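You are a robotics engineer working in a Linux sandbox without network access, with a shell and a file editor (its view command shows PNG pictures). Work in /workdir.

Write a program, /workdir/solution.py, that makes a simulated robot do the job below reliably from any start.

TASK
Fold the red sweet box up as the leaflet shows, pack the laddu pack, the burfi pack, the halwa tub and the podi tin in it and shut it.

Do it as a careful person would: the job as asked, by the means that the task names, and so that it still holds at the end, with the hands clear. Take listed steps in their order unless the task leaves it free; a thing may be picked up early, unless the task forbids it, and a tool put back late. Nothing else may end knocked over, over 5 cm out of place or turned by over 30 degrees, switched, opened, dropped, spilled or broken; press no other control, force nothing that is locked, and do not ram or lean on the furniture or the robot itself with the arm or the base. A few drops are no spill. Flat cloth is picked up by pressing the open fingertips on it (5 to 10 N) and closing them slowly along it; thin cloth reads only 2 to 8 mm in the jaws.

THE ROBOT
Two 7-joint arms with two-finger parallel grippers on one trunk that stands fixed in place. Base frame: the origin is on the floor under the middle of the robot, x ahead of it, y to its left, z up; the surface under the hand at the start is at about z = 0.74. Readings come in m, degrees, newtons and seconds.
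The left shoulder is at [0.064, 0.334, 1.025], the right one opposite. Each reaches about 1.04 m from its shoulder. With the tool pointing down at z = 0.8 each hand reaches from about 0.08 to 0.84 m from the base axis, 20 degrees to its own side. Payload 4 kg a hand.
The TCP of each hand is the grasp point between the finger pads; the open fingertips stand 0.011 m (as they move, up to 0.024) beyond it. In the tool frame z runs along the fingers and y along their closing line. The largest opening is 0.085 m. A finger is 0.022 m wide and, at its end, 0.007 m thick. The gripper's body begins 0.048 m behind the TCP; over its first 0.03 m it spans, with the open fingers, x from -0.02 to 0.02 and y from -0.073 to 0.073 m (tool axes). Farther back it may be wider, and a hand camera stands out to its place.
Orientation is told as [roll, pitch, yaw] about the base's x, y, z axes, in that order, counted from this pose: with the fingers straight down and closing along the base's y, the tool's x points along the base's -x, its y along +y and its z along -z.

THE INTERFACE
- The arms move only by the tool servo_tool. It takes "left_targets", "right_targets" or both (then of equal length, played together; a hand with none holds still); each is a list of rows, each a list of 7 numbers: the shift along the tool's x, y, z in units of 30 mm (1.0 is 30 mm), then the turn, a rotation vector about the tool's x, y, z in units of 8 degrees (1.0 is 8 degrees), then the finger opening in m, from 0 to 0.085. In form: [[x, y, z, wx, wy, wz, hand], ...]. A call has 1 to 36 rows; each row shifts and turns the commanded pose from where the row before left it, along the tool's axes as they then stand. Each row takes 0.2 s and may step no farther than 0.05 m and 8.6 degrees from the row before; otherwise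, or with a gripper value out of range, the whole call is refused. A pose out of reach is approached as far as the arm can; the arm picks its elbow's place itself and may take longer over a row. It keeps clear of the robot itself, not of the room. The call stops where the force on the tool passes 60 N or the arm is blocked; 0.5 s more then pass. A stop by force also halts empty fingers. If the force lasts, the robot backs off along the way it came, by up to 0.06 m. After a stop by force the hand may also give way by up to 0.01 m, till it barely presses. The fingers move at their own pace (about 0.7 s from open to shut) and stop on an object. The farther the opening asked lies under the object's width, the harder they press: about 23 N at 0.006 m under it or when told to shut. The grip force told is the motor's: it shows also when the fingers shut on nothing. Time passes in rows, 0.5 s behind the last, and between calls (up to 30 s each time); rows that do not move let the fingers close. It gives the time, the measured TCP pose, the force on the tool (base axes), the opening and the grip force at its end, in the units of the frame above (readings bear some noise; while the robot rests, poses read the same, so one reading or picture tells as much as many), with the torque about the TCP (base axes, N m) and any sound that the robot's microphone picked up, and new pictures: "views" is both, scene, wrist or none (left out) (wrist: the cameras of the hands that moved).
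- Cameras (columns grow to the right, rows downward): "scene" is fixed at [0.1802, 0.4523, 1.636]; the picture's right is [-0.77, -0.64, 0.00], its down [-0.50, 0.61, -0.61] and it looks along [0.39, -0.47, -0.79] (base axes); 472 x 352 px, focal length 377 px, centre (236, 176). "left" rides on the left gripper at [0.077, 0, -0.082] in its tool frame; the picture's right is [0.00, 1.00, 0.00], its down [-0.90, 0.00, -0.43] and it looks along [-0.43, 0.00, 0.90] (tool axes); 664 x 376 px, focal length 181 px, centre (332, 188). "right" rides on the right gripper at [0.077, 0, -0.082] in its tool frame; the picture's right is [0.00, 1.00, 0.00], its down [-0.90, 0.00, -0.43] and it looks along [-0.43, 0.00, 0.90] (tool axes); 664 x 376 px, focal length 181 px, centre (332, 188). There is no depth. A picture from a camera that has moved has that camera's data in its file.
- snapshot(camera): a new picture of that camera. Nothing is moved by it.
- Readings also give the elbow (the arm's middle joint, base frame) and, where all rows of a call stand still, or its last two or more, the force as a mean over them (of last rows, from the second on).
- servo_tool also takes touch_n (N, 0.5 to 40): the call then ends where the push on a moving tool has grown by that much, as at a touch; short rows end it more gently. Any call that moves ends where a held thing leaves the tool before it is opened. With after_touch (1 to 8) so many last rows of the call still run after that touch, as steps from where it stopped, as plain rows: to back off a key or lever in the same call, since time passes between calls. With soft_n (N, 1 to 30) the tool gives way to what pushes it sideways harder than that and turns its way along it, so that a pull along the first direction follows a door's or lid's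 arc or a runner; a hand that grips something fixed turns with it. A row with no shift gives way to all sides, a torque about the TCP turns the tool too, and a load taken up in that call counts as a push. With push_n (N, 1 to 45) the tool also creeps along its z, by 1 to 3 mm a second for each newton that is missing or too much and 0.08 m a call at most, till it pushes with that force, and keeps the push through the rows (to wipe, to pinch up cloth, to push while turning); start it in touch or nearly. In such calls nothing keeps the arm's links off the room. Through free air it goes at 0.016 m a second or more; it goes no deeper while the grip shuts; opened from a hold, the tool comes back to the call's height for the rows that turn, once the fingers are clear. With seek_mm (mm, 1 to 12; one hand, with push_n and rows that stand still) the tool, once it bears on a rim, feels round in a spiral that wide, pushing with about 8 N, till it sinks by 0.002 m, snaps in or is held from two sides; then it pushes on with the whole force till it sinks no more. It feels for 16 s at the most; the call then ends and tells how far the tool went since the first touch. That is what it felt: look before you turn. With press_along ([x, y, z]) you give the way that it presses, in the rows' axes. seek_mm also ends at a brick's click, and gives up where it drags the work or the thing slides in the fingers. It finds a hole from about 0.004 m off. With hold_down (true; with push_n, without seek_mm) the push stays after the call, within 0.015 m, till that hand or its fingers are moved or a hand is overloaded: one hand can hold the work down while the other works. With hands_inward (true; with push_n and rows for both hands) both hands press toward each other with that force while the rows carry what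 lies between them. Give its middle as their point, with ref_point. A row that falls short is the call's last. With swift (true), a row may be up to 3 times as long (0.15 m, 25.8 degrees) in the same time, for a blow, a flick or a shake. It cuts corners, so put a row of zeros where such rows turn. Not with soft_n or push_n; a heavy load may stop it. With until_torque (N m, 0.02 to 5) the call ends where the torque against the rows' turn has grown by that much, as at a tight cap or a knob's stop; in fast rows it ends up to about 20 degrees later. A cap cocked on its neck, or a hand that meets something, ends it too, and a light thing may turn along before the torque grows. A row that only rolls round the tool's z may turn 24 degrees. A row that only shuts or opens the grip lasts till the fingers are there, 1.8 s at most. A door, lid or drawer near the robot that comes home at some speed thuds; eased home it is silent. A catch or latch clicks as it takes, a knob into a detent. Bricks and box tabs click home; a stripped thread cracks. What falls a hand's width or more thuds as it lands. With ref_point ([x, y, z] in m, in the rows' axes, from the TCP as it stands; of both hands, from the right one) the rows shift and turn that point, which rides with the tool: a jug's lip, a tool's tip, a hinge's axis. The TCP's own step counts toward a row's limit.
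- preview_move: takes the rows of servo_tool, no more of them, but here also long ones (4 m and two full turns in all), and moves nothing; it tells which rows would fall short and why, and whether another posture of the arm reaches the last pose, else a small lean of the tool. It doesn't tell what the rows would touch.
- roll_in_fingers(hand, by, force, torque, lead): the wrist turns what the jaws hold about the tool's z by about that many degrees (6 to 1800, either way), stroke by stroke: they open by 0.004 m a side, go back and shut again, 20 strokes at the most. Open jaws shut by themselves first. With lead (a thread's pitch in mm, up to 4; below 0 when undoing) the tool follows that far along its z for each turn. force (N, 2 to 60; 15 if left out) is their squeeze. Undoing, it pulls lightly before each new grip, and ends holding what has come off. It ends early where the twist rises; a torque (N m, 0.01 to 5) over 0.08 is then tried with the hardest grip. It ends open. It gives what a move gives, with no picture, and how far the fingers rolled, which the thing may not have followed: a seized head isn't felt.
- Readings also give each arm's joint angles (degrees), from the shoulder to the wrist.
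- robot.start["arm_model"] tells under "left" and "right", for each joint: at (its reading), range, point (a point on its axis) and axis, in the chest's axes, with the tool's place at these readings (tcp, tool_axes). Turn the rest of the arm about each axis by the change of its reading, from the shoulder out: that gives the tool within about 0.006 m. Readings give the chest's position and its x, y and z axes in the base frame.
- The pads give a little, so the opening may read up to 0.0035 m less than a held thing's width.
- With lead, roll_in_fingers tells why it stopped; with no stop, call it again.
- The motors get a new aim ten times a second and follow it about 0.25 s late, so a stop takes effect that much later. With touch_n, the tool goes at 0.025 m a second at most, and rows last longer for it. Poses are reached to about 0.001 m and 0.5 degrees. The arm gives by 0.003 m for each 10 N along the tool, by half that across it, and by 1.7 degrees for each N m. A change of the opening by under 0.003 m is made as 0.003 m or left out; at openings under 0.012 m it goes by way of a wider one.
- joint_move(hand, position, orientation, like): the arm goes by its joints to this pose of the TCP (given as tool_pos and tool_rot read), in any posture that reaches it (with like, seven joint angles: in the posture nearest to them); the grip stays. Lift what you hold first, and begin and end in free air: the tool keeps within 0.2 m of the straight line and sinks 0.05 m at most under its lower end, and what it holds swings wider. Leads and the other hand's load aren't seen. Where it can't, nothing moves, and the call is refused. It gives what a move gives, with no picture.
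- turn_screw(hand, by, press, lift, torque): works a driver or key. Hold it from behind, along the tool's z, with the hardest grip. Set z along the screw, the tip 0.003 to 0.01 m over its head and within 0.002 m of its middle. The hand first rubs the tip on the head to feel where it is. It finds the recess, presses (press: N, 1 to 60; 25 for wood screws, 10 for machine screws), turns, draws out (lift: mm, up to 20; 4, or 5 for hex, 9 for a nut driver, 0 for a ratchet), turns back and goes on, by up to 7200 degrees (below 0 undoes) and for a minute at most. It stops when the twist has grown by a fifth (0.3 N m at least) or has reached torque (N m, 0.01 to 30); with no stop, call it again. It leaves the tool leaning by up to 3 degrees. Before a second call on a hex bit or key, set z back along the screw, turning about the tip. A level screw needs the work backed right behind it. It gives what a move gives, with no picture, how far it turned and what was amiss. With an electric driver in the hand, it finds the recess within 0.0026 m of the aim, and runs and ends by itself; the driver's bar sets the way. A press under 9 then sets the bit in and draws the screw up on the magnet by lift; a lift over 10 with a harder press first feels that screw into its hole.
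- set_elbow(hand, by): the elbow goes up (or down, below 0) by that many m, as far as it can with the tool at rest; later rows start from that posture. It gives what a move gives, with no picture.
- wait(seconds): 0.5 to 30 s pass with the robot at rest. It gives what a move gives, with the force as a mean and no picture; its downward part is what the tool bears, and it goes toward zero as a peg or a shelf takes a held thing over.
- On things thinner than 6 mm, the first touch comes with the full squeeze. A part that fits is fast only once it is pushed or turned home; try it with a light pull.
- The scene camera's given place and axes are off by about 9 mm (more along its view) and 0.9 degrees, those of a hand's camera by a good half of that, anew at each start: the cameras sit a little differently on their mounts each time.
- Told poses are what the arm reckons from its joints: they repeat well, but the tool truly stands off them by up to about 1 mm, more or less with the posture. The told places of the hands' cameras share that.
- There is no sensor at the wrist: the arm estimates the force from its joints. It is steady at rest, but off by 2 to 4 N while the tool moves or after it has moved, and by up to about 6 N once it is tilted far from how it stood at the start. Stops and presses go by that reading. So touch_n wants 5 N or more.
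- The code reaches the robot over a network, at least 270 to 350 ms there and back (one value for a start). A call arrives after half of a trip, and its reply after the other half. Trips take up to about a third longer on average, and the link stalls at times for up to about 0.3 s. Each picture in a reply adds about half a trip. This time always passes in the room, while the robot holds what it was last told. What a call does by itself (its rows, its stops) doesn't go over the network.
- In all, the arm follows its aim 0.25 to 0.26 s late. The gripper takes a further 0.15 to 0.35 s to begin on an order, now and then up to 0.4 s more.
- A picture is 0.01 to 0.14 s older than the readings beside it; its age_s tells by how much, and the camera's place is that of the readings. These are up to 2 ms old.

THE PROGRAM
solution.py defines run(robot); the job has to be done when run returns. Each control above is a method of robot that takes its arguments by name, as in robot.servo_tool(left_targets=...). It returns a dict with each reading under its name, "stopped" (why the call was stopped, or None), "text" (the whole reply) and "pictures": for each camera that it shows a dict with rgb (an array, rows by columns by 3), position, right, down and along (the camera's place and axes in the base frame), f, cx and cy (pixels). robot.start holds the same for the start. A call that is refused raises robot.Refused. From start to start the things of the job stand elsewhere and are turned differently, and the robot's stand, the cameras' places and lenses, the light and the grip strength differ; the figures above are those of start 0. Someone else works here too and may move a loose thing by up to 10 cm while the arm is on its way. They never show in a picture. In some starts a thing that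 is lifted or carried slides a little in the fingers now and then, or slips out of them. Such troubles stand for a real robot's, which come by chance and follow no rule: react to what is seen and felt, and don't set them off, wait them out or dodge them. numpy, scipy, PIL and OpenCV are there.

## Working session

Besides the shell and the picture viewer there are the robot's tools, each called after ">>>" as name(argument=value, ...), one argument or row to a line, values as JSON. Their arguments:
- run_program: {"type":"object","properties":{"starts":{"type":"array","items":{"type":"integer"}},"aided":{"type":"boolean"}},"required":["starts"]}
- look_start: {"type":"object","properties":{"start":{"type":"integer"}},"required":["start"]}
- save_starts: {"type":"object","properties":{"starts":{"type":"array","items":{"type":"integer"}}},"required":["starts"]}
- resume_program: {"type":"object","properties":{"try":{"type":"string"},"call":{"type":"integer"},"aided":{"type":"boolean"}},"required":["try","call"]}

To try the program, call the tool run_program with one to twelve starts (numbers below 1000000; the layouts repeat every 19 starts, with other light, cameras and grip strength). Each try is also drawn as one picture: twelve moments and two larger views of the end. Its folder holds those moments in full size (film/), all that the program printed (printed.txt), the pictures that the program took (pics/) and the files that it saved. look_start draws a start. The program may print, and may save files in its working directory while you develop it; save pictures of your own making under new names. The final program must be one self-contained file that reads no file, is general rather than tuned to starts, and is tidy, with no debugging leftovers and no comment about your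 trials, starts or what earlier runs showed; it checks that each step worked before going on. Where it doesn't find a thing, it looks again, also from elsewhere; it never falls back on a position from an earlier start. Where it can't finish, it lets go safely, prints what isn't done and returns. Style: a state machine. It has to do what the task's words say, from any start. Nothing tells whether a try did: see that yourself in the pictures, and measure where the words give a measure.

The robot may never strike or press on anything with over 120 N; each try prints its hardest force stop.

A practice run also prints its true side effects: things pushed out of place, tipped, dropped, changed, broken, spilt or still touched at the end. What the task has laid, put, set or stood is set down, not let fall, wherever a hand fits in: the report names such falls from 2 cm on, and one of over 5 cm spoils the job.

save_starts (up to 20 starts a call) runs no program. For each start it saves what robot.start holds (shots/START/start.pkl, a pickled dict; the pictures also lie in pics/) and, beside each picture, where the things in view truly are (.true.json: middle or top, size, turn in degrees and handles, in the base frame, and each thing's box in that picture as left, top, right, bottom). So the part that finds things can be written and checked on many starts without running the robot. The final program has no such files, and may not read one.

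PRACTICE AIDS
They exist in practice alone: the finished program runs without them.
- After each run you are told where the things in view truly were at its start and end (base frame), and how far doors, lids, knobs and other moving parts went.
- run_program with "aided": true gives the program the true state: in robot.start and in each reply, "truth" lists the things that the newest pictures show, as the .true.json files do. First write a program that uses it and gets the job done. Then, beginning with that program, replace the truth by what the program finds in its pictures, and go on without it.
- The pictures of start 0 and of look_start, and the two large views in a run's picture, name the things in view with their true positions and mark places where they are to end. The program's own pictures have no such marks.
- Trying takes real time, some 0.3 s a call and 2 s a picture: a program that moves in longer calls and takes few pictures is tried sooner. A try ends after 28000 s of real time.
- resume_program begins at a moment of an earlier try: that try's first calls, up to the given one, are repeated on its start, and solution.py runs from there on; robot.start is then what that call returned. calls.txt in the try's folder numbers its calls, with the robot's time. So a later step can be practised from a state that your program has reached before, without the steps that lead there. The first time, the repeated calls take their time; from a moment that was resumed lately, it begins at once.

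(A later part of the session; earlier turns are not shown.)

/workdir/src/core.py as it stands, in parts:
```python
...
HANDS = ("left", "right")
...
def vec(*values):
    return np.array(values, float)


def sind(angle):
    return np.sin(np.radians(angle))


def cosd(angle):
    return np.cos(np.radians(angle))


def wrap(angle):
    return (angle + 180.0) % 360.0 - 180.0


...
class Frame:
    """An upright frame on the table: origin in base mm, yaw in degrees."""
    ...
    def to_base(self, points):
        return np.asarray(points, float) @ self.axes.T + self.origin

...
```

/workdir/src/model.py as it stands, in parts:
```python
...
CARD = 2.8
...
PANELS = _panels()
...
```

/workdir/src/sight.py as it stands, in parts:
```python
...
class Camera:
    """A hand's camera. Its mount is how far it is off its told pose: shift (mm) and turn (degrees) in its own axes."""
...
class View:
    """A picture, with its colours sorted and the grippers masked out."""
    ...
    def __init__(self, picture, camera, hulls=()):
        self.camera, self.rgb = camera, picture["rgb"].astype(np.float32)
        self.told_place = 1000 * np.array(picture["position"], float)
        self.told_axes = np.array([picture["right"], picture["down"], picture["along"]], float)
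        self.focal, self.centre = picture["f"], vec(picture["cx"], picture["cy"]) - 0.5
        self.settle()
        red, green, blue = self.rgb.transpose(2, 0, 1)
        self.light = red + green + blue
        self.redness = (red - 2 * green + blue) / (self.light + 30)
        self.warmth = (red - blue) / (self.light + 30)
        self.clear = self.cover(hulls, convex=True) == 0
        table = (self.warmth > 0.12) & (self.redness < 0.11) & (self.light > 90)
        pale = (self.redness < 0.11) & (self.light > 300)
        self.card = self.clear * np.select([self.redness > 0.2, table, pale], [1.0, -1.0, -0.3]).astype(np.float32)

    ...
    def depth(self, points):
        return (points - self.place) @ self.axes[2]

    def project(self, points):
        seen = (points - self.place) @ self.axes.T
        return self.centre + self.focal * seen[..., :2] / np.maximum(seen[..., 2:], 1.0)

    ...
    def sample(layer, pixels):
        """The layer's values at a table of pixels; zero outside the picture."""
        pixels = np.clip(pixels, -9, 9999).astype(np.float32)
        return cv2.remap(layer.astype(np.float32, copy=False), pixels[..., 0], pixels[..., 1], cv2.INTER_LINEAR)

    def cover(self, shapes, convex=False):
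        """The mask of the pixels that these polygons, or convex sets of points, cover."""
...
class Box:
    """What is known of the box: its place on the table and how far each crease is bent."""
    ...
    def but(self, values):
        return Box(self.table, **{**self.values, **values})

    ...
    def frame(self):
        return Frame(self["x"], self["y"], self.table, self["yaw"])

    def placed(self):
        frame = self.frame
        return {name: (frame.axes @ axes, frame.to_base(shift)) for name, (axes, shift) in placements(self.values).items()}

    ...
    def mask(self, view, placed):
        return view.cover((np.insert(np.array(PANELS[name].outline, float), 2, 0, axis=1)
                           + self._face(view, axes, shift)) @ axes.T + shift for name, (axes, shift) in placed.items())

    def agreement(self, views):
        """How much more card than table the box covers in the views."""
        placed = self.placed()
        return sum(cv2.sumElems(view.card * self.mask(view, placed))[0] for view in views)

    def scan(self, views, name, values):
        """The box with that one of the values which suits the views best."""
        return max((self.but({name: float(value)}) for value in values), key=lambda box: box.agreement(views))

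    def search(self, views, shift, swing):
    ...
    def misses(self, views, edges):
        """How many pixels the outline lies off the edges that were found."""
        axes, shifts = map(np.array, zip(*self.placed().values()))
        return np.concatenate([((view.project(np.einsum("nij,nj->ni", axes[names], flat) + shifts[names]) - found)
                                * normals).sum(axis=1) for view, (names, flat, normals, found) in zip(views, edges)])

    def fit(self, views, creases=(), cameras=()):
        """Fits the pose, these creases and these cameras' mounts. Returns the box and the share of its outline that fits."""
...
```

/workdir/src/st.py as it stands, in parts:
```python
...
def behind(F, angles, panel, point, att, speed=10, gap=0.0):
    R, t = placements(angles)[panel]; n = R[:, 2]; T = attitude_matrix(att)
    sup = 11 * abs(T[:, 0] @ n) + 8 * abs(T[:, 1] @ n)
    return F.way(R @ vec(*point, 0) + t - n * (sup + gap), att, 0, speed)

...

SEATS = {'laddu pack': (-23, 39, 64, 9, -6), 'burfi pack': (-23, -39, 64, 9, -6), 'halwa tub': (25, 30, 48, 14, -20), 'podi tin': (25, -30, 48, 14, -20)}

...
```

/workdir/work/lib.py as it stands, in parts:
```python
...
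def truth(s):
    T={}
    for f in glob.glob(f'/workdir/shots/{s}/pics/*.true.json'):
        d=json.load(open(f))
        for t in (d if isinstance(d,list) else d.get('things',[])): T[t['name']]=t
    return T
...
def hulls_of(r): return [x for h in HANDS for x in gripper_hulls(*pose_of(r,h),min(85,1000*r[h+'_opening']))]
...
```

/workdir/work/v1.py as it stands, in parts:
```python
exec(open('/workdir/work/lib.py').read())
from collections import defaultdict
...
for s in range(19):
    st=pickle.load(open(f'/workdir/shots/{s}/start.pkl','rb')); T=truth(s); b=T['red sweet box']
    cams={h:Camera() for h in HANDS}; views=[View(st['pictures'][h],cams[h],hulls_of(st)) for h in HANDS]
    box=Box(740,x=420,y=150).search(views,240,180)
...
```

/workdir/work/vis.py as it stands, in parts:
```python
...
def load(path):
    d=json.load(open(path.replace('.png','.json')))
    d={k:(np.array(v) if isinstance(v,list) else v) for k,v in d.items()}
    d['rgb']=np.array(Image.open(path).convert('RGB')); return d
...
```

```bash
cd /workdir/runs; echo 032; cut -c1-175 032_start2/printed.txt | head -24; echo 040; cut -c1-175 040_start2/printed.txt
```

```text
032
#10 hold l tip [-8.4 45.3  5.4] aim [-8.4 45.3  5.4] F [-6.  -0.5 30.2] g 0.0
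#12 held box [-1. -1.  1.] yaw 0 tilt 0 BW=74 FW=76 LBE=81 LFE=84 lid=-10 RBE=75 RFE=81
#18 edge r tip [   0.4 -219.3    0.3] aim [   0.4 -219.3    0.3] F [ 0.8 -2.4 -1.7] g 0.0
   spot [   0.5 -211.3    0.3]
#19 lift r tip [   0.4 -196.6   44.1] aim [   0.5 -193.6   42.4] F [ 2.1 -7.4  4.4] g 0.0
#20  box [ 1. -0.  1.] yaw 0 tilt 0 BW=74 FW=76 LBE=81 LFE=84 RBE=75 RIW=36 RWT=17
#23 rest box [ 1. -0.  1.] yaw 0 tilt 0 BW=74 FW=76 LBE=81 LFE=84 RBE=75 RIW=16 RWT=4
#24 up r tip [  -1.  -173.3   64.4] aim [  -0.  -173.3   64.1] F [ 1.8 -0.9  0.6] g 0.0
#25  box [2. 2. 1.] yaw 0 tilt 0 BW=74 FW=76 LBE=81 LFE=84 RBE=75 RFE=81 RIW=39 ROW=25 RWT=18
#26 over r tip [  9.4 -69.3  80.9] aim [ 10.8 -70.   79.3] F [ 1.6 -0.9 -0.2] g 0.0
#27  box [2. 2. 1.] yaw 0 tilt 0 BW=73 FW=76 LBE=81 LFE=84 RBE=91 RFE=90 RIW=46 ROW=90 RWT=18
#28 open r tip [  9.8 -96.1  80.9] aim [ 10.8 -97.5  79.3] F [0.  0.9 3.2] g 55.4
#29  box [2. 2. 1.] yaw 0 tilt 0 BW=73 FW=76 LBE=81 LFE=84 RBE=89 RFE=89 RIW=48 ROW=89 RWT=18
#30 down r tip [ 28.8 -85.9  56.6] aim [ 29.7 -87.5  55.2] F [ 1.3 -1.8  2.4] g 55.4
#31  box [2. 2. 1.] yaw 0 tilt 0 BW=73 FW=76 LBE=81 LFE=84 lid=-10 RBE=92 RFE=91 RIW=86 ROW=90 RWT=23
#32 down r tip [ 41.2 -79.9  47.3] aim [ 42.  -81.5  45.5] F [ 1.9 -0.9  3.5] g 36.7
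#33  box [2. 2. 1.] yaw 0 tilt 0 BW=73 FW=76 LBE=81 LFE=84 lid=-10 RBE=90 RFE=89 RIW=106 ROW=89 RWT=20
 [[-2.7, 39.7, -5.1, 114.4, -25.9, 27.7, -68.9], [87.7, 56.8, 42.6, 99.0, 18.0, 12.8, -83.2]]
#38 ears l tip [-0.2 97.5 58. ] aim [-0.2 97.5 58.2] F [-0.2  0.6  0.8] g 75.2
#39  box [2. 2. 1.] yaw 0 tilt 0 BW=73 LBE=80 LFE=83 lid=-10 RBE=89 RFE=89 RIW=107 ROW=89 RWT=20
#40 ears l tip [-0.1 98.1 51.7] aim [-0.  98.  48.5] F [0.2 0.6 5.8] g 58.7
#41  box [2. 1. 1.] yaw 0 tilt 0 BW=84 LBE=79 LFE=82 lid=-10 RBE=89 RFE=90 RIW=107 ROW=89 RWT=19
#42 shut r tip [ 41.5 -86.6  31.7] aim [ 42.  -89.   27.5] F [1.1 0.3 6.6] g 22.3
#43  box [2. 1. 1.] yaw 0 tilt 0 BW=84 FW=92 LBE=78 LFE=82 RBE=90 RFE=90 RIW=132 ROW=90 RWT=24
040
#1 down r tip [ 41.6 -81.5  46.9] aim [ 41.6 -81.5  45.9] F [ 1.5 -0.5  4.6] g 37.1
#2  box [0. 0. 1.] yaw 0 tilt 0 BW=73 FW=76 LBE=81 LFE=84 lid=-10 RBE=90 RFE=90 RIW=107 ROW=90 RWT=20
 [[-2.7, 39.7, -5.1, 114.4, -25.9, 27.7, -68.9], [90.9, 59.7, 46.5, 99.7, 17.7, 11.0, -85.7]]
#7 ears l tip [ 1.3 98.5 52.5] aim [-0. 98. 48.] F [0.2 0.3 9.1] g 87.5
#8  box [0. 0. 1.] yaw 0 tilt 0 BW=83 LBE=81 LFE=84 RBE=90 RFE=90 RIW=109 RWT=20
#9 ears l tip [ 5.2 98.1 50.1] aim [ 5.2 98.1 49.7] F [0.9 0.4 4.5] g 57.2
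#10  box [0. 0. 1.] yaw 0 tilt 0 BW=90 LBE=82 LFE=84 LLW=-1 RBE=90 RFE=90 RIW=109 ROW=90 RWT=19
#11 shut r tip [ 40.6 -87.7  27.9] aim [ 41.6 -89.   27.9] F [ 0.7 -1.2  3.6] g 23.0
#12  box [0. 0. 1.] yaw 0 tilt 0 BW=90 LBE=82 LFE=84 LLW=-1 RFE=90 RIW=136 ROW=90 RWT=21
#13 shut r tip [ 40.8 -94.7  21.9] aim [ 41.6 -95.   21.9] F [-0.9 -1.1  5. ] g 9.7
#14  box [-0. -1.  1.] yaw 0 tilt 0 BW=90 LBE=82 LFE=84 LLW=-1 RFE=90 RIW=122 ROW=90 RWT=57
 [[12.3, 33.6, 9.5, 111.3, -9.3, 34.6, -87.7], [91.4, 62.7, 47.3, 102.1, 16.6, 6.9, -86.8]]
#18 press r tip [ 41.9 -95.   17.9] aim [ 41.7 -95.   18.1] F [-7.2 -5.7 38.5] g 9.7
#19  box [ 1. -0.  2.] yaw 0 tilt 0 BW=90 FW=86 LBE=80 LFE=83 LLW=-1 lid=-14 RFE=90 RIW=105 ROW=90 RWT=75 TF=-6
      tab v 92.5 89.8 75.2 105.1
   !20 heard: click, click
#20 loose r tip [ 40.1 -92.8  12.2] aim [ 41.7 -95.    6.1] F [-8.5 -7.7 50.3] g 13.3
#21  box [ 1. -0.  1.] yaw 0 tilt 0 BW=90 FW=87 LBE=80 LFE=83 LLW=-1 lid=-14 RFE=90 RIW=86 ROW=90 RWT=94 TF=-6
      tab v 92.5 90.4 94.1 86.4
#23 press r tip [ 43.  -89.8  12.6] aim [ 42.8 -89.8  12.8] F [ 0.8 -0.7 43.1] g 9.7
#24  box [2.1 4.  3. ] yaw 1 tilt 1 BW=90 FW=88 LBE=80 LFE=83 LLW=-1 lid=-14 RFE=90 RIW=86 ROW=90 RWT=95 TF=-6
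      tab v 92.5 89.6 94.9 85.6
#25 up r tip [ 41.5 -96.2  15.8] aim [ 41.6 -95.   29.9] F [ 5.6  1.6 14.9] g 14.0
#26  box [0. 1. 7.] yaw 0 tilt 3 BW=90 FW=88 LBE=80 LFE=83 LLW=-1 lid=-13 RFE=90 RIW=86 ROW=90 RWT=95 TF=-6
 [[14.5, 24.2, 12.4, 105.6, -6.7, 49.7, -89.9], [92.2, 64.5, 48.4, 102.3, 14.3, 5.9, -86.5]]
#35 carried box [-4. -4.  1.] yaw 0 tilt 0 BW=90 FW=88 LLW=-1 lid=-13 RFE=90 RIW=86 ROW=90 RWT=93 TF=-6
#42 hold r tip [ -8.6 -44.6   5.2] aim [ -8.6 -44.6   5.2] F [-8.4 -4.5 29.7] g 0.0
#48 edge l tip [ -0.1 218.4   0.9] aim [ -0.1 218.4   0.9] F [0.7 3.2 0.4] g 0.0
   spot [ -0.  210.4   0.9]
#49 lift l tip [ -0.4 195.5  44.9] aim [ -0.  192.8  43. ] F [-1.6  8.5  3.4] g 0.0
#50  box [1. 0. 1.] yaw 0 tilt 0 BW=90 FW=88 LBE=80 LIW=39 LWT=16 RFE=90 RIW=86 ROW=90 RWT=93
#53 rest box [1. 0. 1.] yaw 0 tilt 0 BW=90 FW=88 LIW=18 LWT=3 lid=-13 RIW=86 ROW=90 RWT=93
#54 up l tip [ -0.1 173.3  63.7] aim [  0.  173.3  64.1] F [-2.2  2.7 -0.5] g 0.0
#55  box [1. 0. 1.] yaw 0 tilt 0 BW=89 FW=88 LFE=83 LIW=42 LOW=25 LWT=16 RFE=90 RIW=86 ROW=90 RWT=93
#56 over l tip [10.3 69.3 79.1] aim [10.8 70.  79.3] F [-0.9  3.2  3.2] g 0.0
#57  box [1. 0. 1.] yaw 0 tilt 0 FW=88 LBE=90 LIW=53 LLW=-1 LOW=90 LWT=14 RBE=90 RIW=86 ROW=90 RWT=93
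#58 open l tip [10.3 96.4 80.2] aim [10.8 97.5 79.3] F [-1.5 -1.   1.7] g 55.4
#59  box [1. 0. 1.] yaw 0 tilt 0 FW=88 LBE=89 LIW=56 LLW=-1 LOW=89 LWT=14 RBE=90 RIW=86 ROW=90 RWT=93
#60 down l tip [29.1 86.2 55.4] aim [29.7 87.5 55.2] F [-1.3  1.5  3.3] g 55.1
#61  box [1. 0. 1.] yaw 0 tilt 0 FW=88 LBE=90 LFE=90 LIW=93 LOW=90 LWT=17 RBE=90 RIW=86 ROW=90 RWT=93
#62 down l tip [41.5 80.5 46.9] aim [41.6 81.5 45.9] F [0.4 0.7 4.2] g 37.1
   KIN left swivel -21 [0.2571, 0.0941, 1.3121] [51.3, 46.4, 30.8, 137.0, -5.4, -38.4, -31.0]
#63  box [1. 0. 1.] yaw 0 tilt 0 FW=88 LBE=90 LFE=90 LIW=111 LOW=90 LWT=15 RBE=90 RIW=86 ROW=90 RWT=93
 [[51.3, 46.4, 30.8, 137.0, -5.4, -38.4, -31.0], [33.9, 49.9, -0.8, 87.0, -20.4, 35.8, -108.1]]
#64 shut l tip [40.5 87.3 27.6] aim [40.6 87.3 27.5] F [-0.7 -0.5  3.1] g 24.1
   KIN left swivel -21 [0.274, 0.0871, 1.2931] [49.7, 50.0, 29.5, 137.5, -5.5, -42.3, -32.0]
#65  box [1. 0. 1.] yaw 0 tilt 0 LBE=90 LFE=90 LIW=137 LOW=90 LWT=19 RBE=90 RFE=90 RIW=86 ROW=90 RWT=93
#66 shut l tip [40.9 92.  23.4] aim [40.7 92.  23.6] F [ 1.1 -0.2  1.2] g 15.1
   KIN left swivel -21 [0.284, 0.0901, 1.2882] [48.0, 50.8, 28.8, 138.1, -4.5, -44.6, -32.4]
#67  box [1. 0. 1.] yaw 0 tilt 0 LBE=90 LFE=90 LIW=128 LOW=91 LWT=44 RBE=90 RFE=90 RIW=86 ROW=90 RWT=93
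 [[48.0, 50.8, 28.8, 138.1, -4.5, -44.6, -32.4], [33.9, 49.9, -0.8, 87.0, -20.4, 35.8, -108.1]]
#68 press l tip [41.4 94.8 17.5] aim [41.2 94.8 17.7] F [-8.   7.8 39.9] g 9.7
   KIN left swivel -21 [0.2879, 0.0849, 1.2799] [48.1, 52.2, 28.5, 137.7, -6.0, -45.0, -32.6]
#69  box [2. 0. 1.] yaw 0 tilt 0 FW=88 LBE=90 LFE=90 LIW=110 LOW=90 LWT=70 RBE=90 RIW=86 ROW=90 RWT=93
      tab v 92.5 90.0 69.6 110.5
   !70 heard: click, click
#70 loose l tip [40.4 92.6 12.9] aim [41.2 94.8  5.7] F [-9.9  6.3 55.9] g 13.7
   KIN left swivel -20 [0.2931, 0.095, 1.2849] [46.3, 51.4, 27.6, 137.0, -3.6, -43.5, -32.7]
#71  box [2. 0. 1.] yaw 0 tilt 0 FW=89 LBE=90 LFE=90 LIW=86 LOW=90 LWT=94 RBE=90 RIW=86 ROW=90 RWT=93
      tab v 92.3 90.4 94.0 86.3
#73 press l tip [40.6 94.9 12.9] aim [40.4 94.9 13.2] F [-6.2  7.8 36.9] g 9.7
   KIN left swivel -20 [0.2889, 0.091, 1.2848] [47.3, 51.4, 28.0, 136.7, -5.0, -42.1, -32.2]
#74  box [2. 0. 1.] yaw 0 tilt 0 FW=89 LBE=90 LFE=90 LIW=86 LOW=90 LWT=95 RBE=90 RIW=86 ROW=90 RWT=93
      tab v 92.5 89.6 95.0 85.5
#75 up l tip [43.  92.7 16.4] aim [41.6 95.  29.9] F [0.3 4.6 8.6] g 13.7
   KIN left swivel -21 [0.295, 0.0859, 1.275] [47.1, 53.2, 27.8, 138.5, -5.3, -48.5, -32.2]
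#76  box [2. 0. 1.] yaw 0 tilt 0 FW=89 LBE=90 LFE=90 LIW=86 LOW=90 LWT=94 RBE=90 RIW=86 ROW=90 RWT=93
 [[47.1, 53.2, 27.8, 138.5, -5.3, -48.5, -32.2], [33.9, 49.9, -0.8, 87.0, -20.4, 35.7, -108.1]]
#84 end box [ 1. -1.  1.] yaw 0 tilt 0 BW=89 LBE=90 LFE=90 LIW=87 LLW=-1 LOW=90 LWT=92 lid=-13 RBE=90 RIW=86 ROW=90 RWT=93 TF=-6
```

```bash
cd /workdir; python - <<'E'
from PIL import Image
import glob
fs=['runs/021_start2/pics/188_left.png','runs/021_start2/pics/160_right.png']+sorted(glob.glob('runs/032_start2/pics/*_right.png'))[:1]+sorted(glob.glob('runs/021_start2/pics/224_right.png'))
print(fs)
S=Image.new('RGB',(1440,1000))
for k,f in enumerate(fs): S.paste(Image.open(f).convert('RGB').crop((188,50,476,250)).resize((720,500),Image.BICUBIC),(k%2*720,k//2*500))
S.save('work/s.png')
E
```

```text
['runs/021_start2/pics/188_left.png', 'runs/021_start2/pics/160_right.png', 'runs/032_start2/pics/203_right.png', 'runs/021_start2/pics/224_right.png']
```

View /workdir/work/s.png

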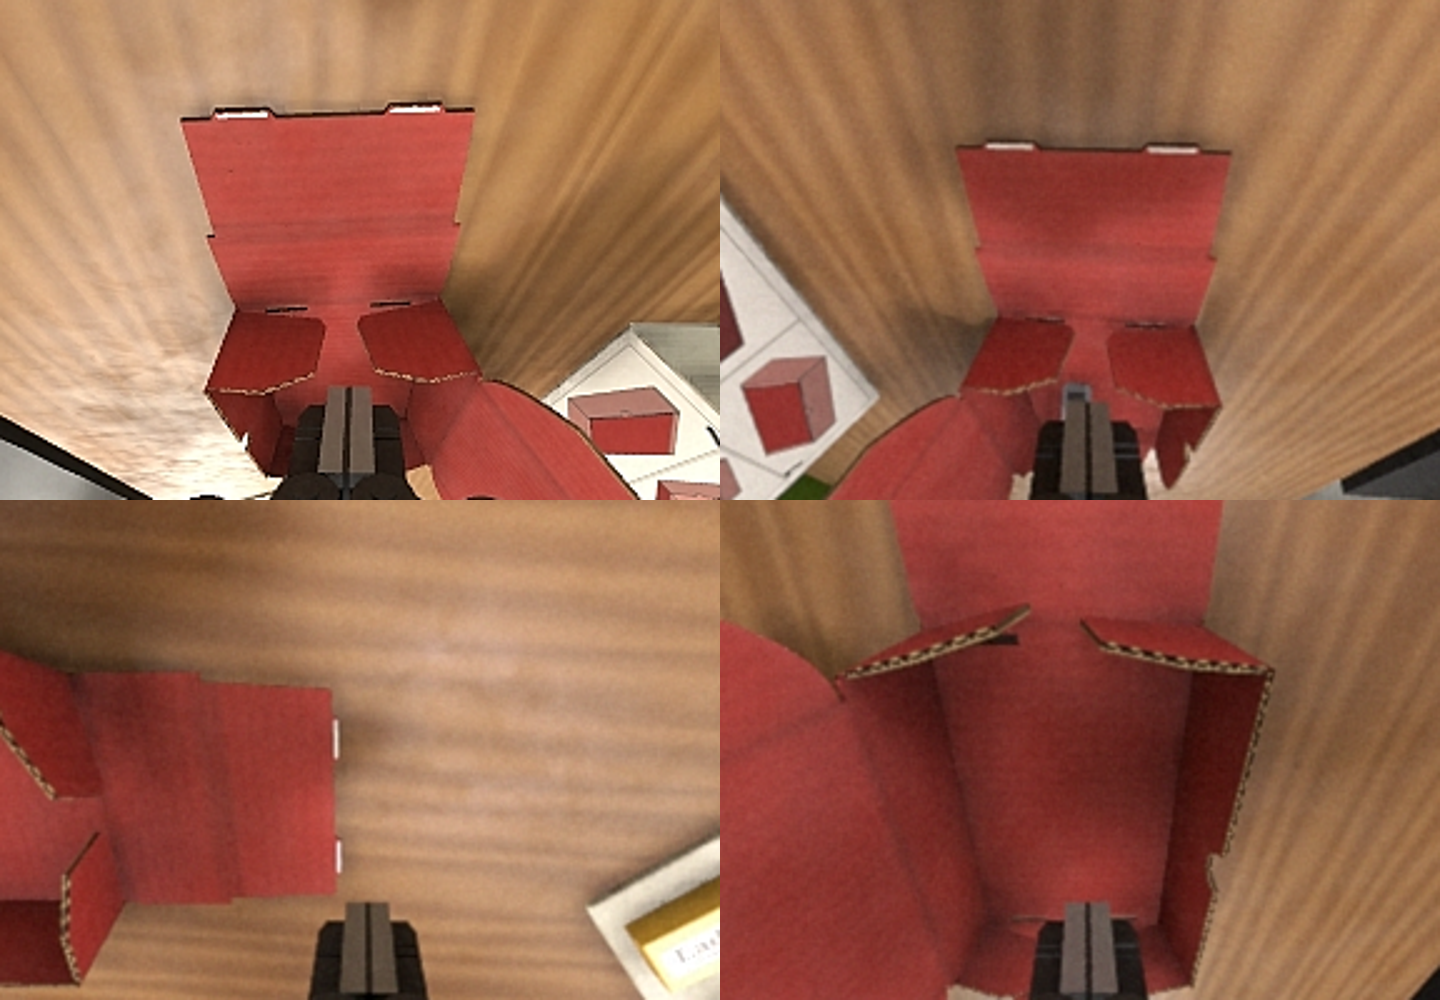

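```bash
cd /workdir; cat > work/v2.py <<'E'
exec(open('/workdir/work/lib.py').read())
from collections import defaultdict
D=defaultdict(list); crops=[]
for s in range(19):
    st=pickle.load(open(f'/workdir/shots/{s}/start.pkl','rb')); T=truth(s); b=T['red sweet box']
    cams={h:Camera() for h in HANDS}; views=[View(st['pictures'][h],cams[h],hulls_of(st)) for h in HANDS]
    box=Box(740,x=b['centre'][0]*1000,y=b['centre'][1]*1000,yaw=b['yaw']+90); box,_=box.fit(views,cameras=list(cams.values()))
    for v in views:
        g=np.stack(np.meshgrid(np.arange(250,700,4.),np.arange(-400,500,4.),indexing='ij'),-1); px=v.project(np.insert(g,2,740,axis=-1)); c=v.sample(v.rgb,px); ok=v.sample(v.clear,px)>.99
        P=[vec(*T[n]['centre'][:2])*1000 for n in ('laddu pack','burfi pack','halwa tub','podi tin') if n in T]; ctr=np.mean(P,0)
        w=ok&(np.linalg.norm(g-ctr,axis=-1)>190)&(v.sample(box.mask(v,box.placed()),px)==0)&(g[...,0]>345)&(g[...,0]<570)&(g[...,1]>-330)
        D['wood'].append(c[w][::7])
        if len(P)==4:
            px=v.project(np.array([[(*(ctr+d),748) for d in ((0,0),(2,0),(0,2))]]))
            if v.sample(v.clear,px).min()>.99 and np.linalg.norm(ctr-v.place[:2])<260: D['tray'].append(v.sample(v.rgb,px)[0])
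            if v is views[1] and len(crops)<16:
                g2=np.stack(np.meshgrid(np.arange(100,-100,-1.),np.arange(100,-100,-1.),indexing='ij'),-1)+ctr
                crops.append(v.sample(v.rgb,v.project(np.insert(g2,2,768,axis=-1))).astype(np.uint8))
        for n in ('laddu pack','burfi pack','halwa tub','podi tin'):
            if n not in T: continue
            F=Frame(*vec(*T[n]['centre'][:2])*1000,768,T[n]['yaw']); g=np.stack(np.meshgrid(np.arange(-30,31,2.),np.arange(-22,23,2.),indexing='ij'),-1)
            ins=(abs(g[...,1])<19) if 'pack' in n else np.linalg.norm(g,axis=-1)<23
            px=v.project(F.to_base(np.insert(g,2,0,axis=-1))); c=v.sample(v.rgb,px)[ins]
            if v.sample(v.clear,px).min()>.99:
                sat=(c.max(1)-c.min(1))/(c.max(1)+1); D[n].append(c[sat>=np.percentile(sat,75)][::4])
im=np.full((700,900,3),255,np.uint8)
for n,col in (('wood',(140,100,60)),('tray',(0,0,255)),('laddu pack',(220,200,0)),('burfi pack',(255,0,255)),('halwa tub',(255,60,0)),('podi tin',(0,150,0))):
    c=np.vstack(D[n]); hsv=cv2.cvtColor(c[None]/255,cv2.COLOR_RGB2HSV)[0]; h=wrap(hsv[:,0]-60)+60
    q=(1,10,50,90,99); print(n,len(c),'H',np.percentile(h,q),'S',np.percentile(hsv[:,1]*100,q),'V',np.percentile(hsv[:,2]*255,q),'warm',np.percentile(100*(c[:,0]-c[:,2])/(c.sum(1)+30),q))
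    for a,b in zip(h,hsv[:,1]): cv2.circle(im,(int((a+50)*4),int(690-b*680)),0,col)
for a in range(-40,170,20): cv2.putText(im,str(a),((a+50)*4,698),0,.35,(0,0,0))
C=np.vstack([np.hstack(crops[i:i+4]) for i in range(0,16,4)])[:700]
Image.fromarray(np.hstack([im,C])).save('/workdir/work/s.png')
E
python work/v2.py
```

```text
wood 15469 H [18.9 23.2 26.7 29.1 31. ] S [15.9 26.7 44.4 53.1 58.4] V [108.1 139.2 167.7 202.  237.2] warm [ 5.5  9.8 17.8 22.5 25.5]
tray 57 H [29.4 33.2 38.6 47.6 51.1] S [ 6.7  9.7 18.3 22.1 30.2] V [177.  188.5 221.  237.9 247.5] warm [ 2.2  3.2  6.3  7.8 11. ]
laddu pack 1258 H [ 34.9  39.9  42.6  47.9 200.9] S [ 3.4 45.3 67.2 75.3 82.3] V [124.1 177.5 219.8 252.1 255. ] warm [-1.  17.6 29.6 34.5 38.7]
burfi pack 1295 H [-18.7 -12.2  -4.7   9.1  37.4] S [18.7 22.4 29.9 36.3 46.8] V [108.9 157.1 222.5 249.9 254.7] warm [ 5.5  6.8 10.8 14.6 19.9]
halwa tub 918 H [19.9 21.3 23.5 25.2 26.9] S [42.2 56.  68.9 80.7 87.1] V [137.3 160.8 211.5 244.5 253.7] warm [17.2 25.1 33.9 43.2 48.2]
podi tin 945 H [ 30.7  91.4 112.4 122.8 131.2] S [20.9 26.3 36.7 44.8 50.2] V [ 74.7  89.  123.8 149.1 178.8] warm [-2.  -0.6  1.9  5.8 18.2]
```

View /workdir/work/s.png

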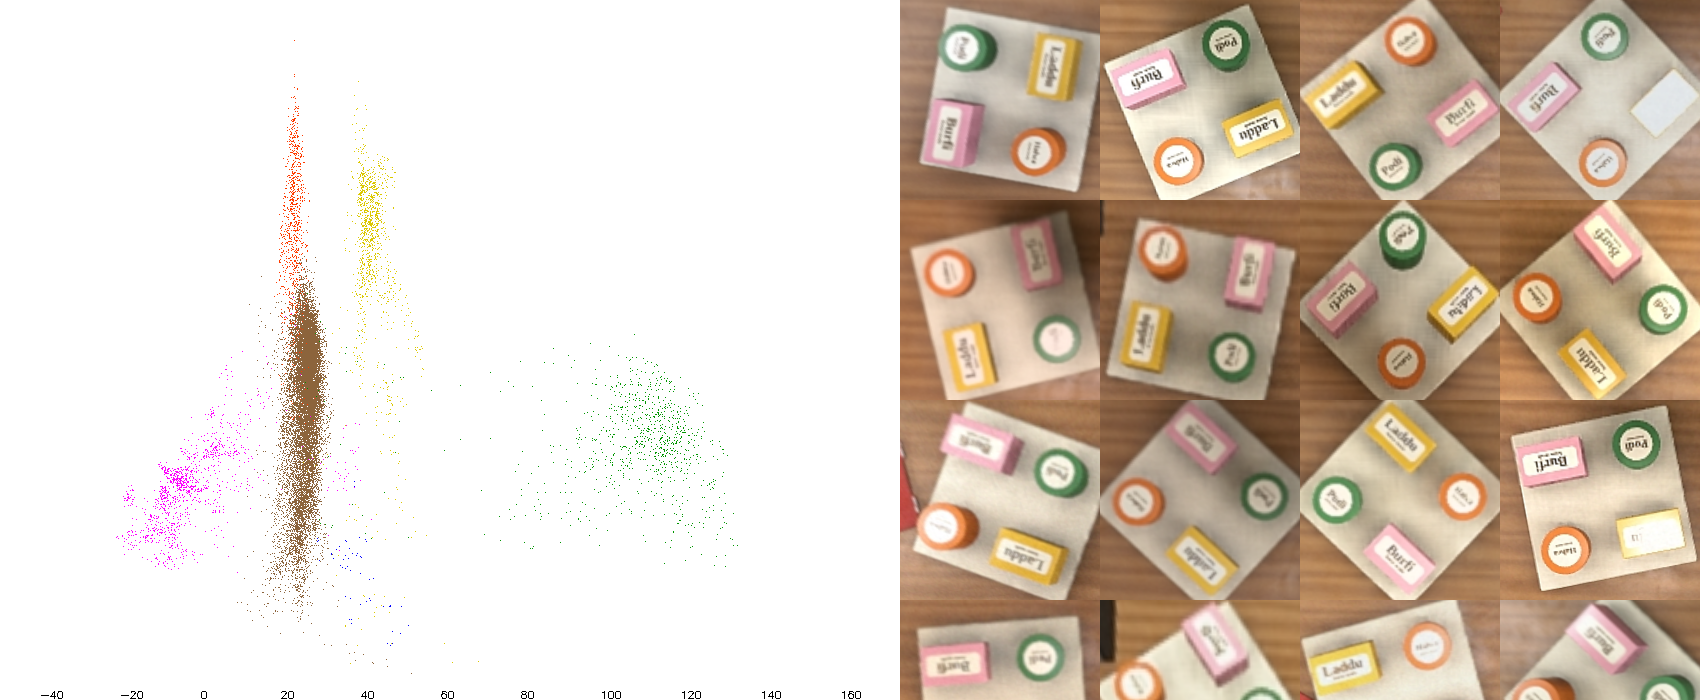

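```bash
cd /workdir/src; python - <<'E'
s=open('sight.py').read()
s=s.replace('''    def scan(self, views, name, values):
        """The box with that one of the values which suits the views best."""
        return max((self.but({name: float(value)}) for value in values), key=lambda box: box.agreement(views))
''','''    def likeliest(self, views, guesses):
        """The box with that one of the sets of values which suits the views best."""
        return max((self.but(guess) for guess in ({}, *guesses)), key=lambda box: box.agreement(views))

    def trace_ear(self, views, name):
        """An ear's angle, from the pale line that its cut top edge draws on the red card; 0 where none shows."""
        corners = np.insert(np.array(PANELS[name].outline[1:3], float), 2, CARD / 2, axis=1)
        edge, scores = np.linspace(*corners, 16)[4:], {}
        for angle, wall in itertools.product(np.arange(20.0, 111), (-3, -1.5, 0, 1.5, 3)):
            parent = PANELS[name].parent
            axes, shift = self.but({name: angle, parent: self[parent] + wall}).placed()[name]
            scores[angle, wall] = 0
            for view in views:
                line = view.project(edge @ axes.T + shift)
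                across = (line[-1] - line[0])[::-1] * (1, -1) / np.linalg.norm(line[-1] - line[0])
                band = line + across * vec(-4, 0, 4)[:, None, None]
                before, on, after = view.sample(view.redness, band)
                scores[angle, wall] += np.mean((np.minimum(before, after) - on).clip(0) * view.sample(view.clear, band)[1])
        best = max(scores, key=scores.get)
        return float(best[0]) if scores[best] > 0.08 else 0.0
''')
s=s.replace('''        return np.concatenate([((view.project(np.einsum("nij,nj->ni", axes[names], flat) + shifts[names]) - found)
                                * normals).sum(axis=1) for view, (names, flat, normals, found) in zip(views, edges)])
''','''        misses = []
        for view, (names, flat, normals, found) in zip(views, edges):
            points = np.einsum("nij,nj->ni", axes[names], flat) + shifts[names]
            misses.append(((view.project(points) - found) * normals).sum(axis=1) * np.minimum(1, view.depth(points) / 220))
        return np.concatenate(misses)
''').replace('"""How many pixels the outline lies off the edges that were found."""','"""How many pixels the outline lies off the edges that were found; pixels count less from close by."""')
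s=s.replace('''        table = (self.warmth > 0.12) & (self.redness < 0.11) & (self.light > 90)
''','''        self.wood = self.clear & (self.warmth > 0.13) & (abs(self.redness) < 0.1) & (self.light > 90)
''').replace("[self.redness > 0.2, table, pale]","[self.redness > 0.2, self.wood, pale]")
s+='''

# Sizes, hue and saturation ranges, the seat in the box, and how deep and with what lean the fingers take it.
Sweet = namedtuple("Sweet", "name length width height hue saturation seat depth lean")
SWEETS = (
    Sweet("laddu pack", 64, 40, 20, (34, 62), (0.42, 1.1), (-22.5, 39), 9, -6),
    Sweet("burfi pack", 64, 40, 20, (-35, 11), (0.15, 0.46), (-22.5, -39), 9, -6),
    Sweet("halwa tub", 48, 48, 21, (13, 32), (0.57, 1.1), (26.5, 30), 14, -20),
    Sweet("podi tin", 48, 48, 21, (88, 165), (0.18, 1.1), (26.5, -30), 14, -20),
)


def level_grid(centre, reach, cell, height):
    steps = np.arange(-reach, reach + 1, cell)
    return np.insert(np.stack(np.meshgrid(steps, steps, indexing="ij"), axis=-1) + centre[:2], 2, height, axis=-1).astype(float)


def sweet_colour(view, sweet):
    """The pixels of a view that have this sweet's colour. An orange must be purer than the wood's."""
    hue, saturation, value = cv2.cvtColor(view.rgb / 255, cv2.COLOR_RGB2HSV).transpose(2, 0, 1)
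    hue = wrap(hue)
    low, high = sweet.saturation
    if view.wood.any() and sweet.hue[0] < np.median(hue[view.wood]) < sweet.hue[1]:
        low = np.percentile(saturation[view.wood], 80) + 0.05
    return (view.clear & (value > 0.2) & (sweet.hue[0] < hue) & (hue < sweet.hue[1])
            & (low < saturation) & (saturation < high)).astype(np.float32)


def find_sweet(views, sweet, around, reach, floors):
    """The frame under a sweet that stands within reach of this place on one of these heights, or None."""
    colours = [sweet_colour(view, sweet) for view in views]
    cells = level_grid(around, reach + 60, 2, max(floors) + sweet.height)
    seen = sum(view.sample(view.clear, view.project(cells)) for view in views)
    chart = sum(view.sample(colour, view.project(cells)) for view, colour in zip(views, colours)) / np.maximum(seen, 1)
    contrast = cv2.blur(chart, (29, 29)) - cv2.blur(chart, (57, 57)) * 1.5
    contrast[np.abs(cells - around)[..., :2].max(axis=-1) > reach] = -1
    guess = cells.reshape(-1, 3)[contrast.argmax()]
    round_one = sweet.length == sweet.width
    if round_one:
        rim = [(sweet.width / 2 * cosd(angle), sweet.width / 2 * sind(angle)) for angle in range(0, 360, 15)]
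    else:
        rim = list(itertools.product((-sweet.length / 2, sweet.length / 2), (-sweet.width / 2, sweet.width / 2)))
    body = np.array([(*point, height) for point in rim for height in (0, sweet.height)])

    def covered(numbers, floor, grow=1.0):
        points = Frame(*numbers[:2], floor, numbers[2]).to_base(body * (grow, grow, 1))
        masks = [view.cover([points], convex=True) for view in views]
        return vec(sum(cv2.sumElems(mask * colour)[0] for mask, colour in zip(masks, colours)), sum(map(np.sum, masks)))

    def settle(floor):
        numbers = max((vec(*guess[:2], yaw) for yaw in range(0, 1 if round_one else 180, 15)),
                      key=lambda trial: covered(trial, floor, 0.92)[0])
        for step in (8, 8, 4, 4, 2, 2, 1, 1, 0.5):
            for axis in np.eye(3)[:2 if round_one else 3]:
                numbers = max((numbers + axis * step * k for k in (0, -1, 1)), key=lambda trial: covered(trial, floor, 0.92)[0])
        return numbers, floor

    numbers, floor = max(map(settle, floors), key=lambda fit: np.divide(*covered(*fit, 0.92) + (0, 1)))
    (inside, area), (nearby, _) = covered(numbers, floor), covered(numbers, floor, 1.4)
    return Frame(*numbers[:2], floor, numbers[2]) if inside > 0.15 * area + 20 and inside > 0.75 * nearby else None


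class Layout:
    """The free part of the table: between its front edge, the leaflet behind and the tray on the right."""

    CELL = 5

    def __init__(self, views, box, sweets):
        self.cells = level_grid(vec(450, 0), 600, self.CELL, box.table)
        free = np.zeros(self.cells.shape[:2], np.uint8)
        for view in views:
            ground = view.wood | view.clear & (box.mask(view, box.placed()) > 0)
            free |= (view.sample(ground, view.project(self.cells)) > 0.5) & (view.depth(self.cells) > 100)
        free = cv2.morphologyEx(cv2.morphologyEx(free, cv2.MORPH_OPEN, np.ones((3, 3))), cv2.MORPH_CLOSE, np.ones((3, 3)))
        _, parts, stats, _ = cv2.connectedComponentsWithStats(free, connectivity=4)
        free = parts == 1 + stats[1:, cv2.CC_STAT_AREA].argmax()
        xs, ys = self.cells[:, 0, 0], self.cells[0, :, 1]
        self.edge = np.median(xs[free[:, (0 < ys) & (ys < 300)].argmax(axis=0)])
        blocked = self.cells[~free & (self.cells[..., 0] > self.edge + 15)]
        centre = np.median([frame.origin for frame in sweets], axis=0)
        at_tray = np.linalg.norm((blocked - centre)[:, :2], axis=1) < 135
        self.tray = max(blocked[at_tray, 1].max(initial=-np.inf), centre[1] + 85)
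        self.behind = blocked[~at_tray & (blocked[:, 0] > self.edge + 300)]

    def limit(self, low, high):
        """How far ahead the table is free between these two y."""
        return self.behind[(low < self.behind[:, 1]) & (self.behind[:, 1] < high), 0].min(initial=850)
'''
open('sight.py','w').write(s)
E
cat > ../work/v3.py <<'E'
exec(open('/workdir/work/lib.py').read())
for s in range(19):
    st=pickle.load(open(f'/workdir/shots/{s}/start.pkl','rb')); T=truth(s); b=T['red sweet box']
    cams={h:Camera() for h in HANDS}; views=[View(st['pictures'][h],cams[h],hulls_of(st)) for h in HANDS]
    box=Box(740,x=b['centre'][0]*1000,y=b['centre'][1]*1000,yaw=b['yaw']+90); box,q=box.fit(views,cameras=list(cams.values()))
    e=vec(box['x'],box['y'])-vec(*b['centre'][:2])*1000; out=[]; fs=[]; t=time.time()
    for sw in SWEETS:
        f=find_sweet(views,sw,vec(460,-220,0),260,(740,748)); tt=T.get(sw.name)
        if f: fs.append(f)
        out.append('none' if f is None else '?' if not tt else '%4.0f %3.0f z%.0f %3.0f'%(*(f.origin[:2]-vec(*tt['centre'][:2])*1000-e),f.origin[2]-748,(f.yaw-tt['yaw']+90)%180-90 if 'pack' in sw.name else 0))
    L=Layout(views,box,fs); tr=T.get('draining board')
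    print(s,'%.2f'%q,' | '.join(out),'edge',L.edge,'tray',L.tray,tr and round(tr['centre'][1]*1000+85*(abs(cosd(tr['yaw']))+abs(sind(tr['yaw'])))),'leaf',L.limit(0,130),L.limit(130,350),'%.1f'%(time.time()-t))
E
python ../work/v3.py
```

```text
0 1.00    1   1 z0  -3 |   -1   2 z0  -4 |   -0   3 z0   0 |   -0   1 z0   0 edge 245.0 tray -220.0 None leaf 655.0 550.0 0.4
1 0.97   -2   7 z0  56 |   -3   1 z0  -1 |   -2   3 z0   0 |   -0   1 z0   0 edge 320.0 tray -95.0 -80 leaf 710.0 660.0 0.3
2 1.00   -3   2 z0   0 |   -3   1 z0  -2 | none |   -2   1 z0   0 edge 190.0 tray -180.0 -164 leaf 655.0 670.0 0.3
3 0.99    3  -0 z0   0 |   -0   0 z0   1 |   -0   2 z0   0 |   -0   1 z0   0 edge 265.0 tray -90.0 None leaf 675.0 705.0 0.3
4 0.99   -4   1 z0   1 |   -2   0 z0   0 |   -2   0 z0   0 |   -3   0 z0   0 edge 285.0 tray -75.0 -61 leaf 690.0 725.0 0.3
5 0.99    2  -0 z0   6 |   -4   7 z0  57 |    0   1 z0   0 |    1   1 z0   0 edge 340.0 tray -15.0 -11 leaf 700.0 805.0 0.3
6 1.00   -4  10 z0  80 |   -1   1 z0   3 |    0   1 z0   0 |   -2   2 z0   0 edge 300.0 tray -130.0 -115 leaf 680.0 760.0 0.3
7 0.98   -2  -0 z0  -3 |   -1   1 z0  -1 | none |   -2   1 z0   0 edge 325.0 tray -60.0 -44 leaf 660.0 720.0 0.3
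8 0.99   -2  -1 z0  -2 |   -1   1 z0  -4 |   -2  -4 z-8   0 |   -2   1 z0   0 edge 310.0 tray -215.0 -205 leaf 760.0 720.0 0.3
9 0.99   -3   1 z0  -3 |   -2  -0 z0  -3 |   -1   3 z-8   0 |   -1   1 z0   0 edge 295.0 tray -110.0 None leaf 675.0 760.0 0.3
10 1.00   -1   2 z0   2 |    2  12 z-8 -48 |   -1   1 z-8   0 |    1   2 z0   0 edge 280.0 tray -65.0 None leaf 675.0 635.0 0.3
11 0.99    6   4 z-8  52 |   -0   1 z0  -2 | none |    1   0 z0   0 edge 295.0 tray -40.0 -34 leaf 660.0 680.0 0.3
12 1.00   -0   1 z0   0 |   -1   1 z0   0 |   -1   5 z-8   0 |   -2   2 z0   0 edge 245.0 tray -19.25 None leaf 690.0 700.0 0.3
13 0.99   -7   3 z0  24 |   -4   0 z0  24 |   -2  -0 z0   0 |   -2   0 z0   0 edge 345.0 tray -100.0 None leaf 815.0 795.0 0.3
14 0.99   -0   1 z0   0 |    6   9 z-8  37 |   -0   5 z-8   0 |    1  -6 z-8   0 edge 255.0 tray -10.0 None leaf 690.0 635.0 0.3
15 0.99    2  13 z0 -77 |   -1   1 z0   1 |   -2   1 z0   0 |   -2   2 z0   0 edge 195.0 tray -230.0 None leaf 645.0 530.0 0.3
16 0.99    2   2 z0   1 |    1   2 z0  -1 |    1  -0 z0   0 |    1   1 z0   0 edge 335.0 tray -115.0 -108 leaf 815.0 795.0 0.3
17 0.98    6   6 z-8 -62 |    1   2 z0   2 |    1   2 z0   0 |    3   1 z0   0 edge 295.0 tray -15.0 None leaf 650.0 750.0 0.3
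18 1.00   -1   1 z0   1 |   -4  -9 z-8  15 |   -1  -0 z0   0 |   -1   1 z0   0 edge 210.0 tray -35.0 -17 leaf 655.0 665.0 0.3
```

```bash
cd /workdir/src; python - <<'E'
s=open('sight.py').read()
s=s.replace('''    """The pixels of a view that have this sweet's colour. An orange must be purer than the wood's."""''','''    """The patches of a view that have this sweet's colour, labels filled in. Orange must be purer than the wood."""''')
s=s.replace('''    return (view.clear & (value > 0.2) & (sweet.hue[0] < hue) & (hue < sweet.hue[1])
            & (low < saturation) & (saturation < high)).astype(np.float32)
''','''    own = view.clear & (value > 0.2) & (sweet.hue[0] < hue) & (hue < sweet.hue[1]) & (low < saturation) & (saturation < high)
    around = np.zeros(own.shape, np.uint8)
    for patch in cv2.findContours(own.astype(np.uint8), cv2.RETR_EXTERNAL, cv2.CHAIN_APPROX_SIMPLE)[0]:
        if max(cv2.boundingRect(patch)[2:]) < 150:
            cv2.fillConvexPoly(around, cv2.convexHull(patch), 1)
    return (own | (around > 0) & (saturation < 0.35) & ~view.wood).astype(np.float32)
''')
a=s.index("    def settle(floor):"); b=s.index("class Layout:")
s=s[:a]+'''    def filled(numbers, floor):
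        inside, area = covered(numbers, floor)
        return inside - 0.3 * area

    def settle(numbers, floor, steps, axes):
        for step, axis in itertools.product(steps, np.eye(3)[:axes]):
            numbers = max((numbers + axis * step * k for k in (0, -1, 1)), key=lambda trial: filled(trial, floor))
        return numbers, floor

    numbers, _ = max((settle(vec(*guess[:2], yaw), max(floors), (8, 8, 4, 2), 2) for yaw in range(0, 1 if round_one else 180, 20)),
                     key=lambda fit: filled(*fit))
    numbers, floor = max((settle(numbers, floor, (4, 4, 2, 2, 1, 1, 0.5), 2 if round_one else 3) for floor in floors),
                         key=lambda fit: filled(*fit))
    (inside, area), (nearby, _) = covered(numbers, floor), covered(numbers, floor, 1.4)
    return Frame(*numbers[:2], floor, numbers[2]) if inside > 0.25 * area + 20 and inside > 0.75 * nearby else None


'''+s[b:]
s=s.replace("sum(map(np.sum, masks)))","sum(map(cv2.countNonZero, masks)))").replace("blocked[at_tray, 1].max(initial=-np.inf), centre[1] + 85)","blocked[at_tray, 1].max(initial=-np.inf) + 10, centre[1] + 90)")
open('sight.py','w').write(s)
E
python ../work/v3.py | cut -c1-100
```

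```text
0 1.00    1   1 z0   3 |   -0   2 z0   1 |    1   3 z0   0 |   -1   1 z0   0 edge 245.0 tray -210.0 
1 0.97   -1   1 z0  -0 |   -2   1 z0  -2 |   -1   3 z0   0 |   -1   3 z0   0 edge 320.0 tray -85.0 -
2 1.00   -2   2 z0  -0 |   -1   1 z0   0 |   -1  -1 z0   0 |   -1   2 z0   0 edge 190.0 tray -170.0 
3 0.99   -0 -12 z-8   4 |    1   1 z0  -1 |   -3   2 z0   0 |   -1   2 z0   0 edge 265.0 tray -80.0 
4 0.99   -2   1 z0  -1 |   -2  -2 z0  -2 |   -1  -1 z0   0 |   -2  -0 z0   0 edge 285.0 tray -65.0 -
5 0.99    1  -0 z0  -0 |    3   1 z0  -2 |    4   0 z0   0 |    1   1 z0   0 edge 340.0 tray -5.0 -1
6 1.00    1   1 z0  -0 |   -0   1 z0   1 |    0   2 z0   0 |   -1   3 z0   0 edge 300.0 tray -120.0 
7 0.98   -0   2 z0  -2 |   -2   1 z0  -4 |   -1   3 z0   0 |   -0   0 z0   0 edge 325.0 tray -50.0 -
8 0.99   -1  -0 z0   2 |   -1   1 z0   0 |   -2  -4 z-8   0 |   -2  -0 z0   0 edge 310.0 tray -205.0
9 0.99   -3   1 z0   1 |   -2   1 z0  -2 |    1   0 z-8   0 |   -4  -1 z0   0 edge 295.0 tray -100.0
10 1.00    0   2 z0  -1 |   -1   3 z-8  -3 |    1   1 z-8   0 |    1   3 z0   0 edge 280.0 tray -55.
11 0.99    2   2 z0  -2 |   -0   2 z0   0 |   -1   4 z-8   0 |    1   1 z0   0 edge 295.0 tray -30.0
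12 1.00   -2   2 z-8  -4 |   -1   1 z0   0 |   -3   3 z-8   0 |   -0   1 z0   0 edge 245.0 tray -15.
13 0.99   -3   1 z0   1 |   -4  -2 z0   3 |   -4   1 z0   0 |   -4   2 z0   0 edge 345.0 tray -90.0 
14 0.99    1   1 z0  -0 |   -2  -3 z-8  -1 | none |   -5  -8 z-8   0 edge 255.0 tray 4.0 None leaf 6
15 0.99   -0   0 z0   1 |   -2   3 z0   2 |   -2  -0 z0   0 |   -1   2 z0   0 edge 195.0 tray -220.0
16 0.99    2   1 z0   0 |    2   2 z0   1 |    3   3 z0   0 |    3   2 z0   0 edge 335.0 tray -105.0
17 0.98    6   6 z0   0 |    1   1 z0  -2 |    2   3 z0   0 |    3   1 z0   0 edge 295.0 tray -5.0 N
18 1.00   -1   1 z0   0 |   -2  -0 z0   0 |    1   1 z0   0 |   -1   1 z0   0 edge 210.0 tray -25.0 
```

```bash
cd /workdir/runs; cat */calls.txt | sed -E 's/^ *[0-9]+ +//' | grep -i -E "stop|refus|short" | sed -E 's/[0-9.]+/N/g' | cut -c1-200 | sort | uniq -c | sort -rn | head -20; head -5 048_start2/calls.txt | cut -c1-200; grep -h '^   !' */printed.txt | sed -E 's/[0-9.]+/N/g' | cut -c1-230 | sort | uniq -c | sort -rn | head -30; grep -h -i "left the tool" */printed.txt */calls.txt | head -5 | cut -c1-300
```

```text
1 13.1 s joint_move
2 21.6 s joint_move
3 25.0 s servo_tool
4 26.5 s servo_tool
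5 27.9 s servo_tool
     46    !N hardest press of base, trunk or arm so far: N N
     17    ! taken
     10    ! stopped in row N (left hand): the force on the tool changed by as much as was asked; the commanded pose now lies on the row's line, as far along as the tool got
      4    !N stopped in row N (left hand): the held thing left the tool; the commanded pose is now the measured one
      4    !N right hand out of reach, approached as far as the arm can: row N
      4    !N heard: click, click
      4    ! stopped in row N (right hand): the force on the tool changed by as much as was asked; the commanded pose now lies on the row's line, as far along as the tool got
      3    !N the left upper arm leant on something, up to N N | stopped in row N (left hand): the arm was blocked (upper arm on something outside); the commanded pose is now the measured one
      3    !N left hand out of reach, approached as far as the arm can: row N (row N: joint N at its end (N is at the shoulder); short by N m and N degrees)
      3    !N left hand out of reach, approached as far as the arm can: row N
      2    !N stopped in row N (left hand): the force on the tool passed its limit at N N (the readings are from after the stop); the commanded pose is now the measured one
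      2    ! stopped in row N (left hand): the held thing left the tool; the commanded pose is now the measured one
      1    !N the left upper arm leant on something, up to N N | hardest press of base, trunk or arm so far: N N | stopped in row N (left hand): the arm was blocked (upper arm on something outside); the commanded pose is now the mea
      1    !N the left upper arm leant on something, up to N N | hardest press of base, trunk or arm so far: N N | stopped in row N (left hand): the arm was blocked (upper arm on something outside); the commanded pose is now the me
      1    !N the left upper arm leant on something, up to N N
      1    !N the left forearm leant on something, up to N N
      1    !N stopped in row N (right hand): the force on the tool passed its limit at N N (the readings are from after the stop); the commanded pose is now the measured one
      1    !N left hand out of reach, approached as far as the arm can: row N (row N: the arm would meet the other arm; short by N m and N degrees)
      1    !N heard: click, click | stopped in row N (right hand): the force on the tool passed its limit at N N (the readings are from after the stop); the commanded pose is now the measured one
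      1    ! stops so far: N, the hardest at N N | stopped in row N (left hand): the force on the tool passed its limit at N N (the readings are from after the stop); the commanded pose is now the measured one
      1    ! stops so far: N, the hardest at N N
      1    ! left hand out of reach, approached as far as the arm can: row N (row N: joint N at its end (N is at the shoulder); short by N m and N degrees) | stops so far: N, the hardest at N N
      1    ! left hand out of reach, approached as far as the arm can: row N (row N: joint N at its end (N is at the shoulder); short by N m and N degrees)
   ! stopped in row 3 (left hand): the held thing left the tool; the commanded pose is now the measured one
   ! stopped in row 2 (left hand): the held thing left the tool; the commanded pose is now the measured one
   !14 stopped in row 3 (left hand): the held thing left the tool; the commanded pose is now the measured one
   !15 stopped in row 3 (left hand): the held thing left the tool; the commanded pose is now the measured one
   !22 stopped in row 3 (left hand): the held thing left the tool; the commanded pose is now the measured one
```

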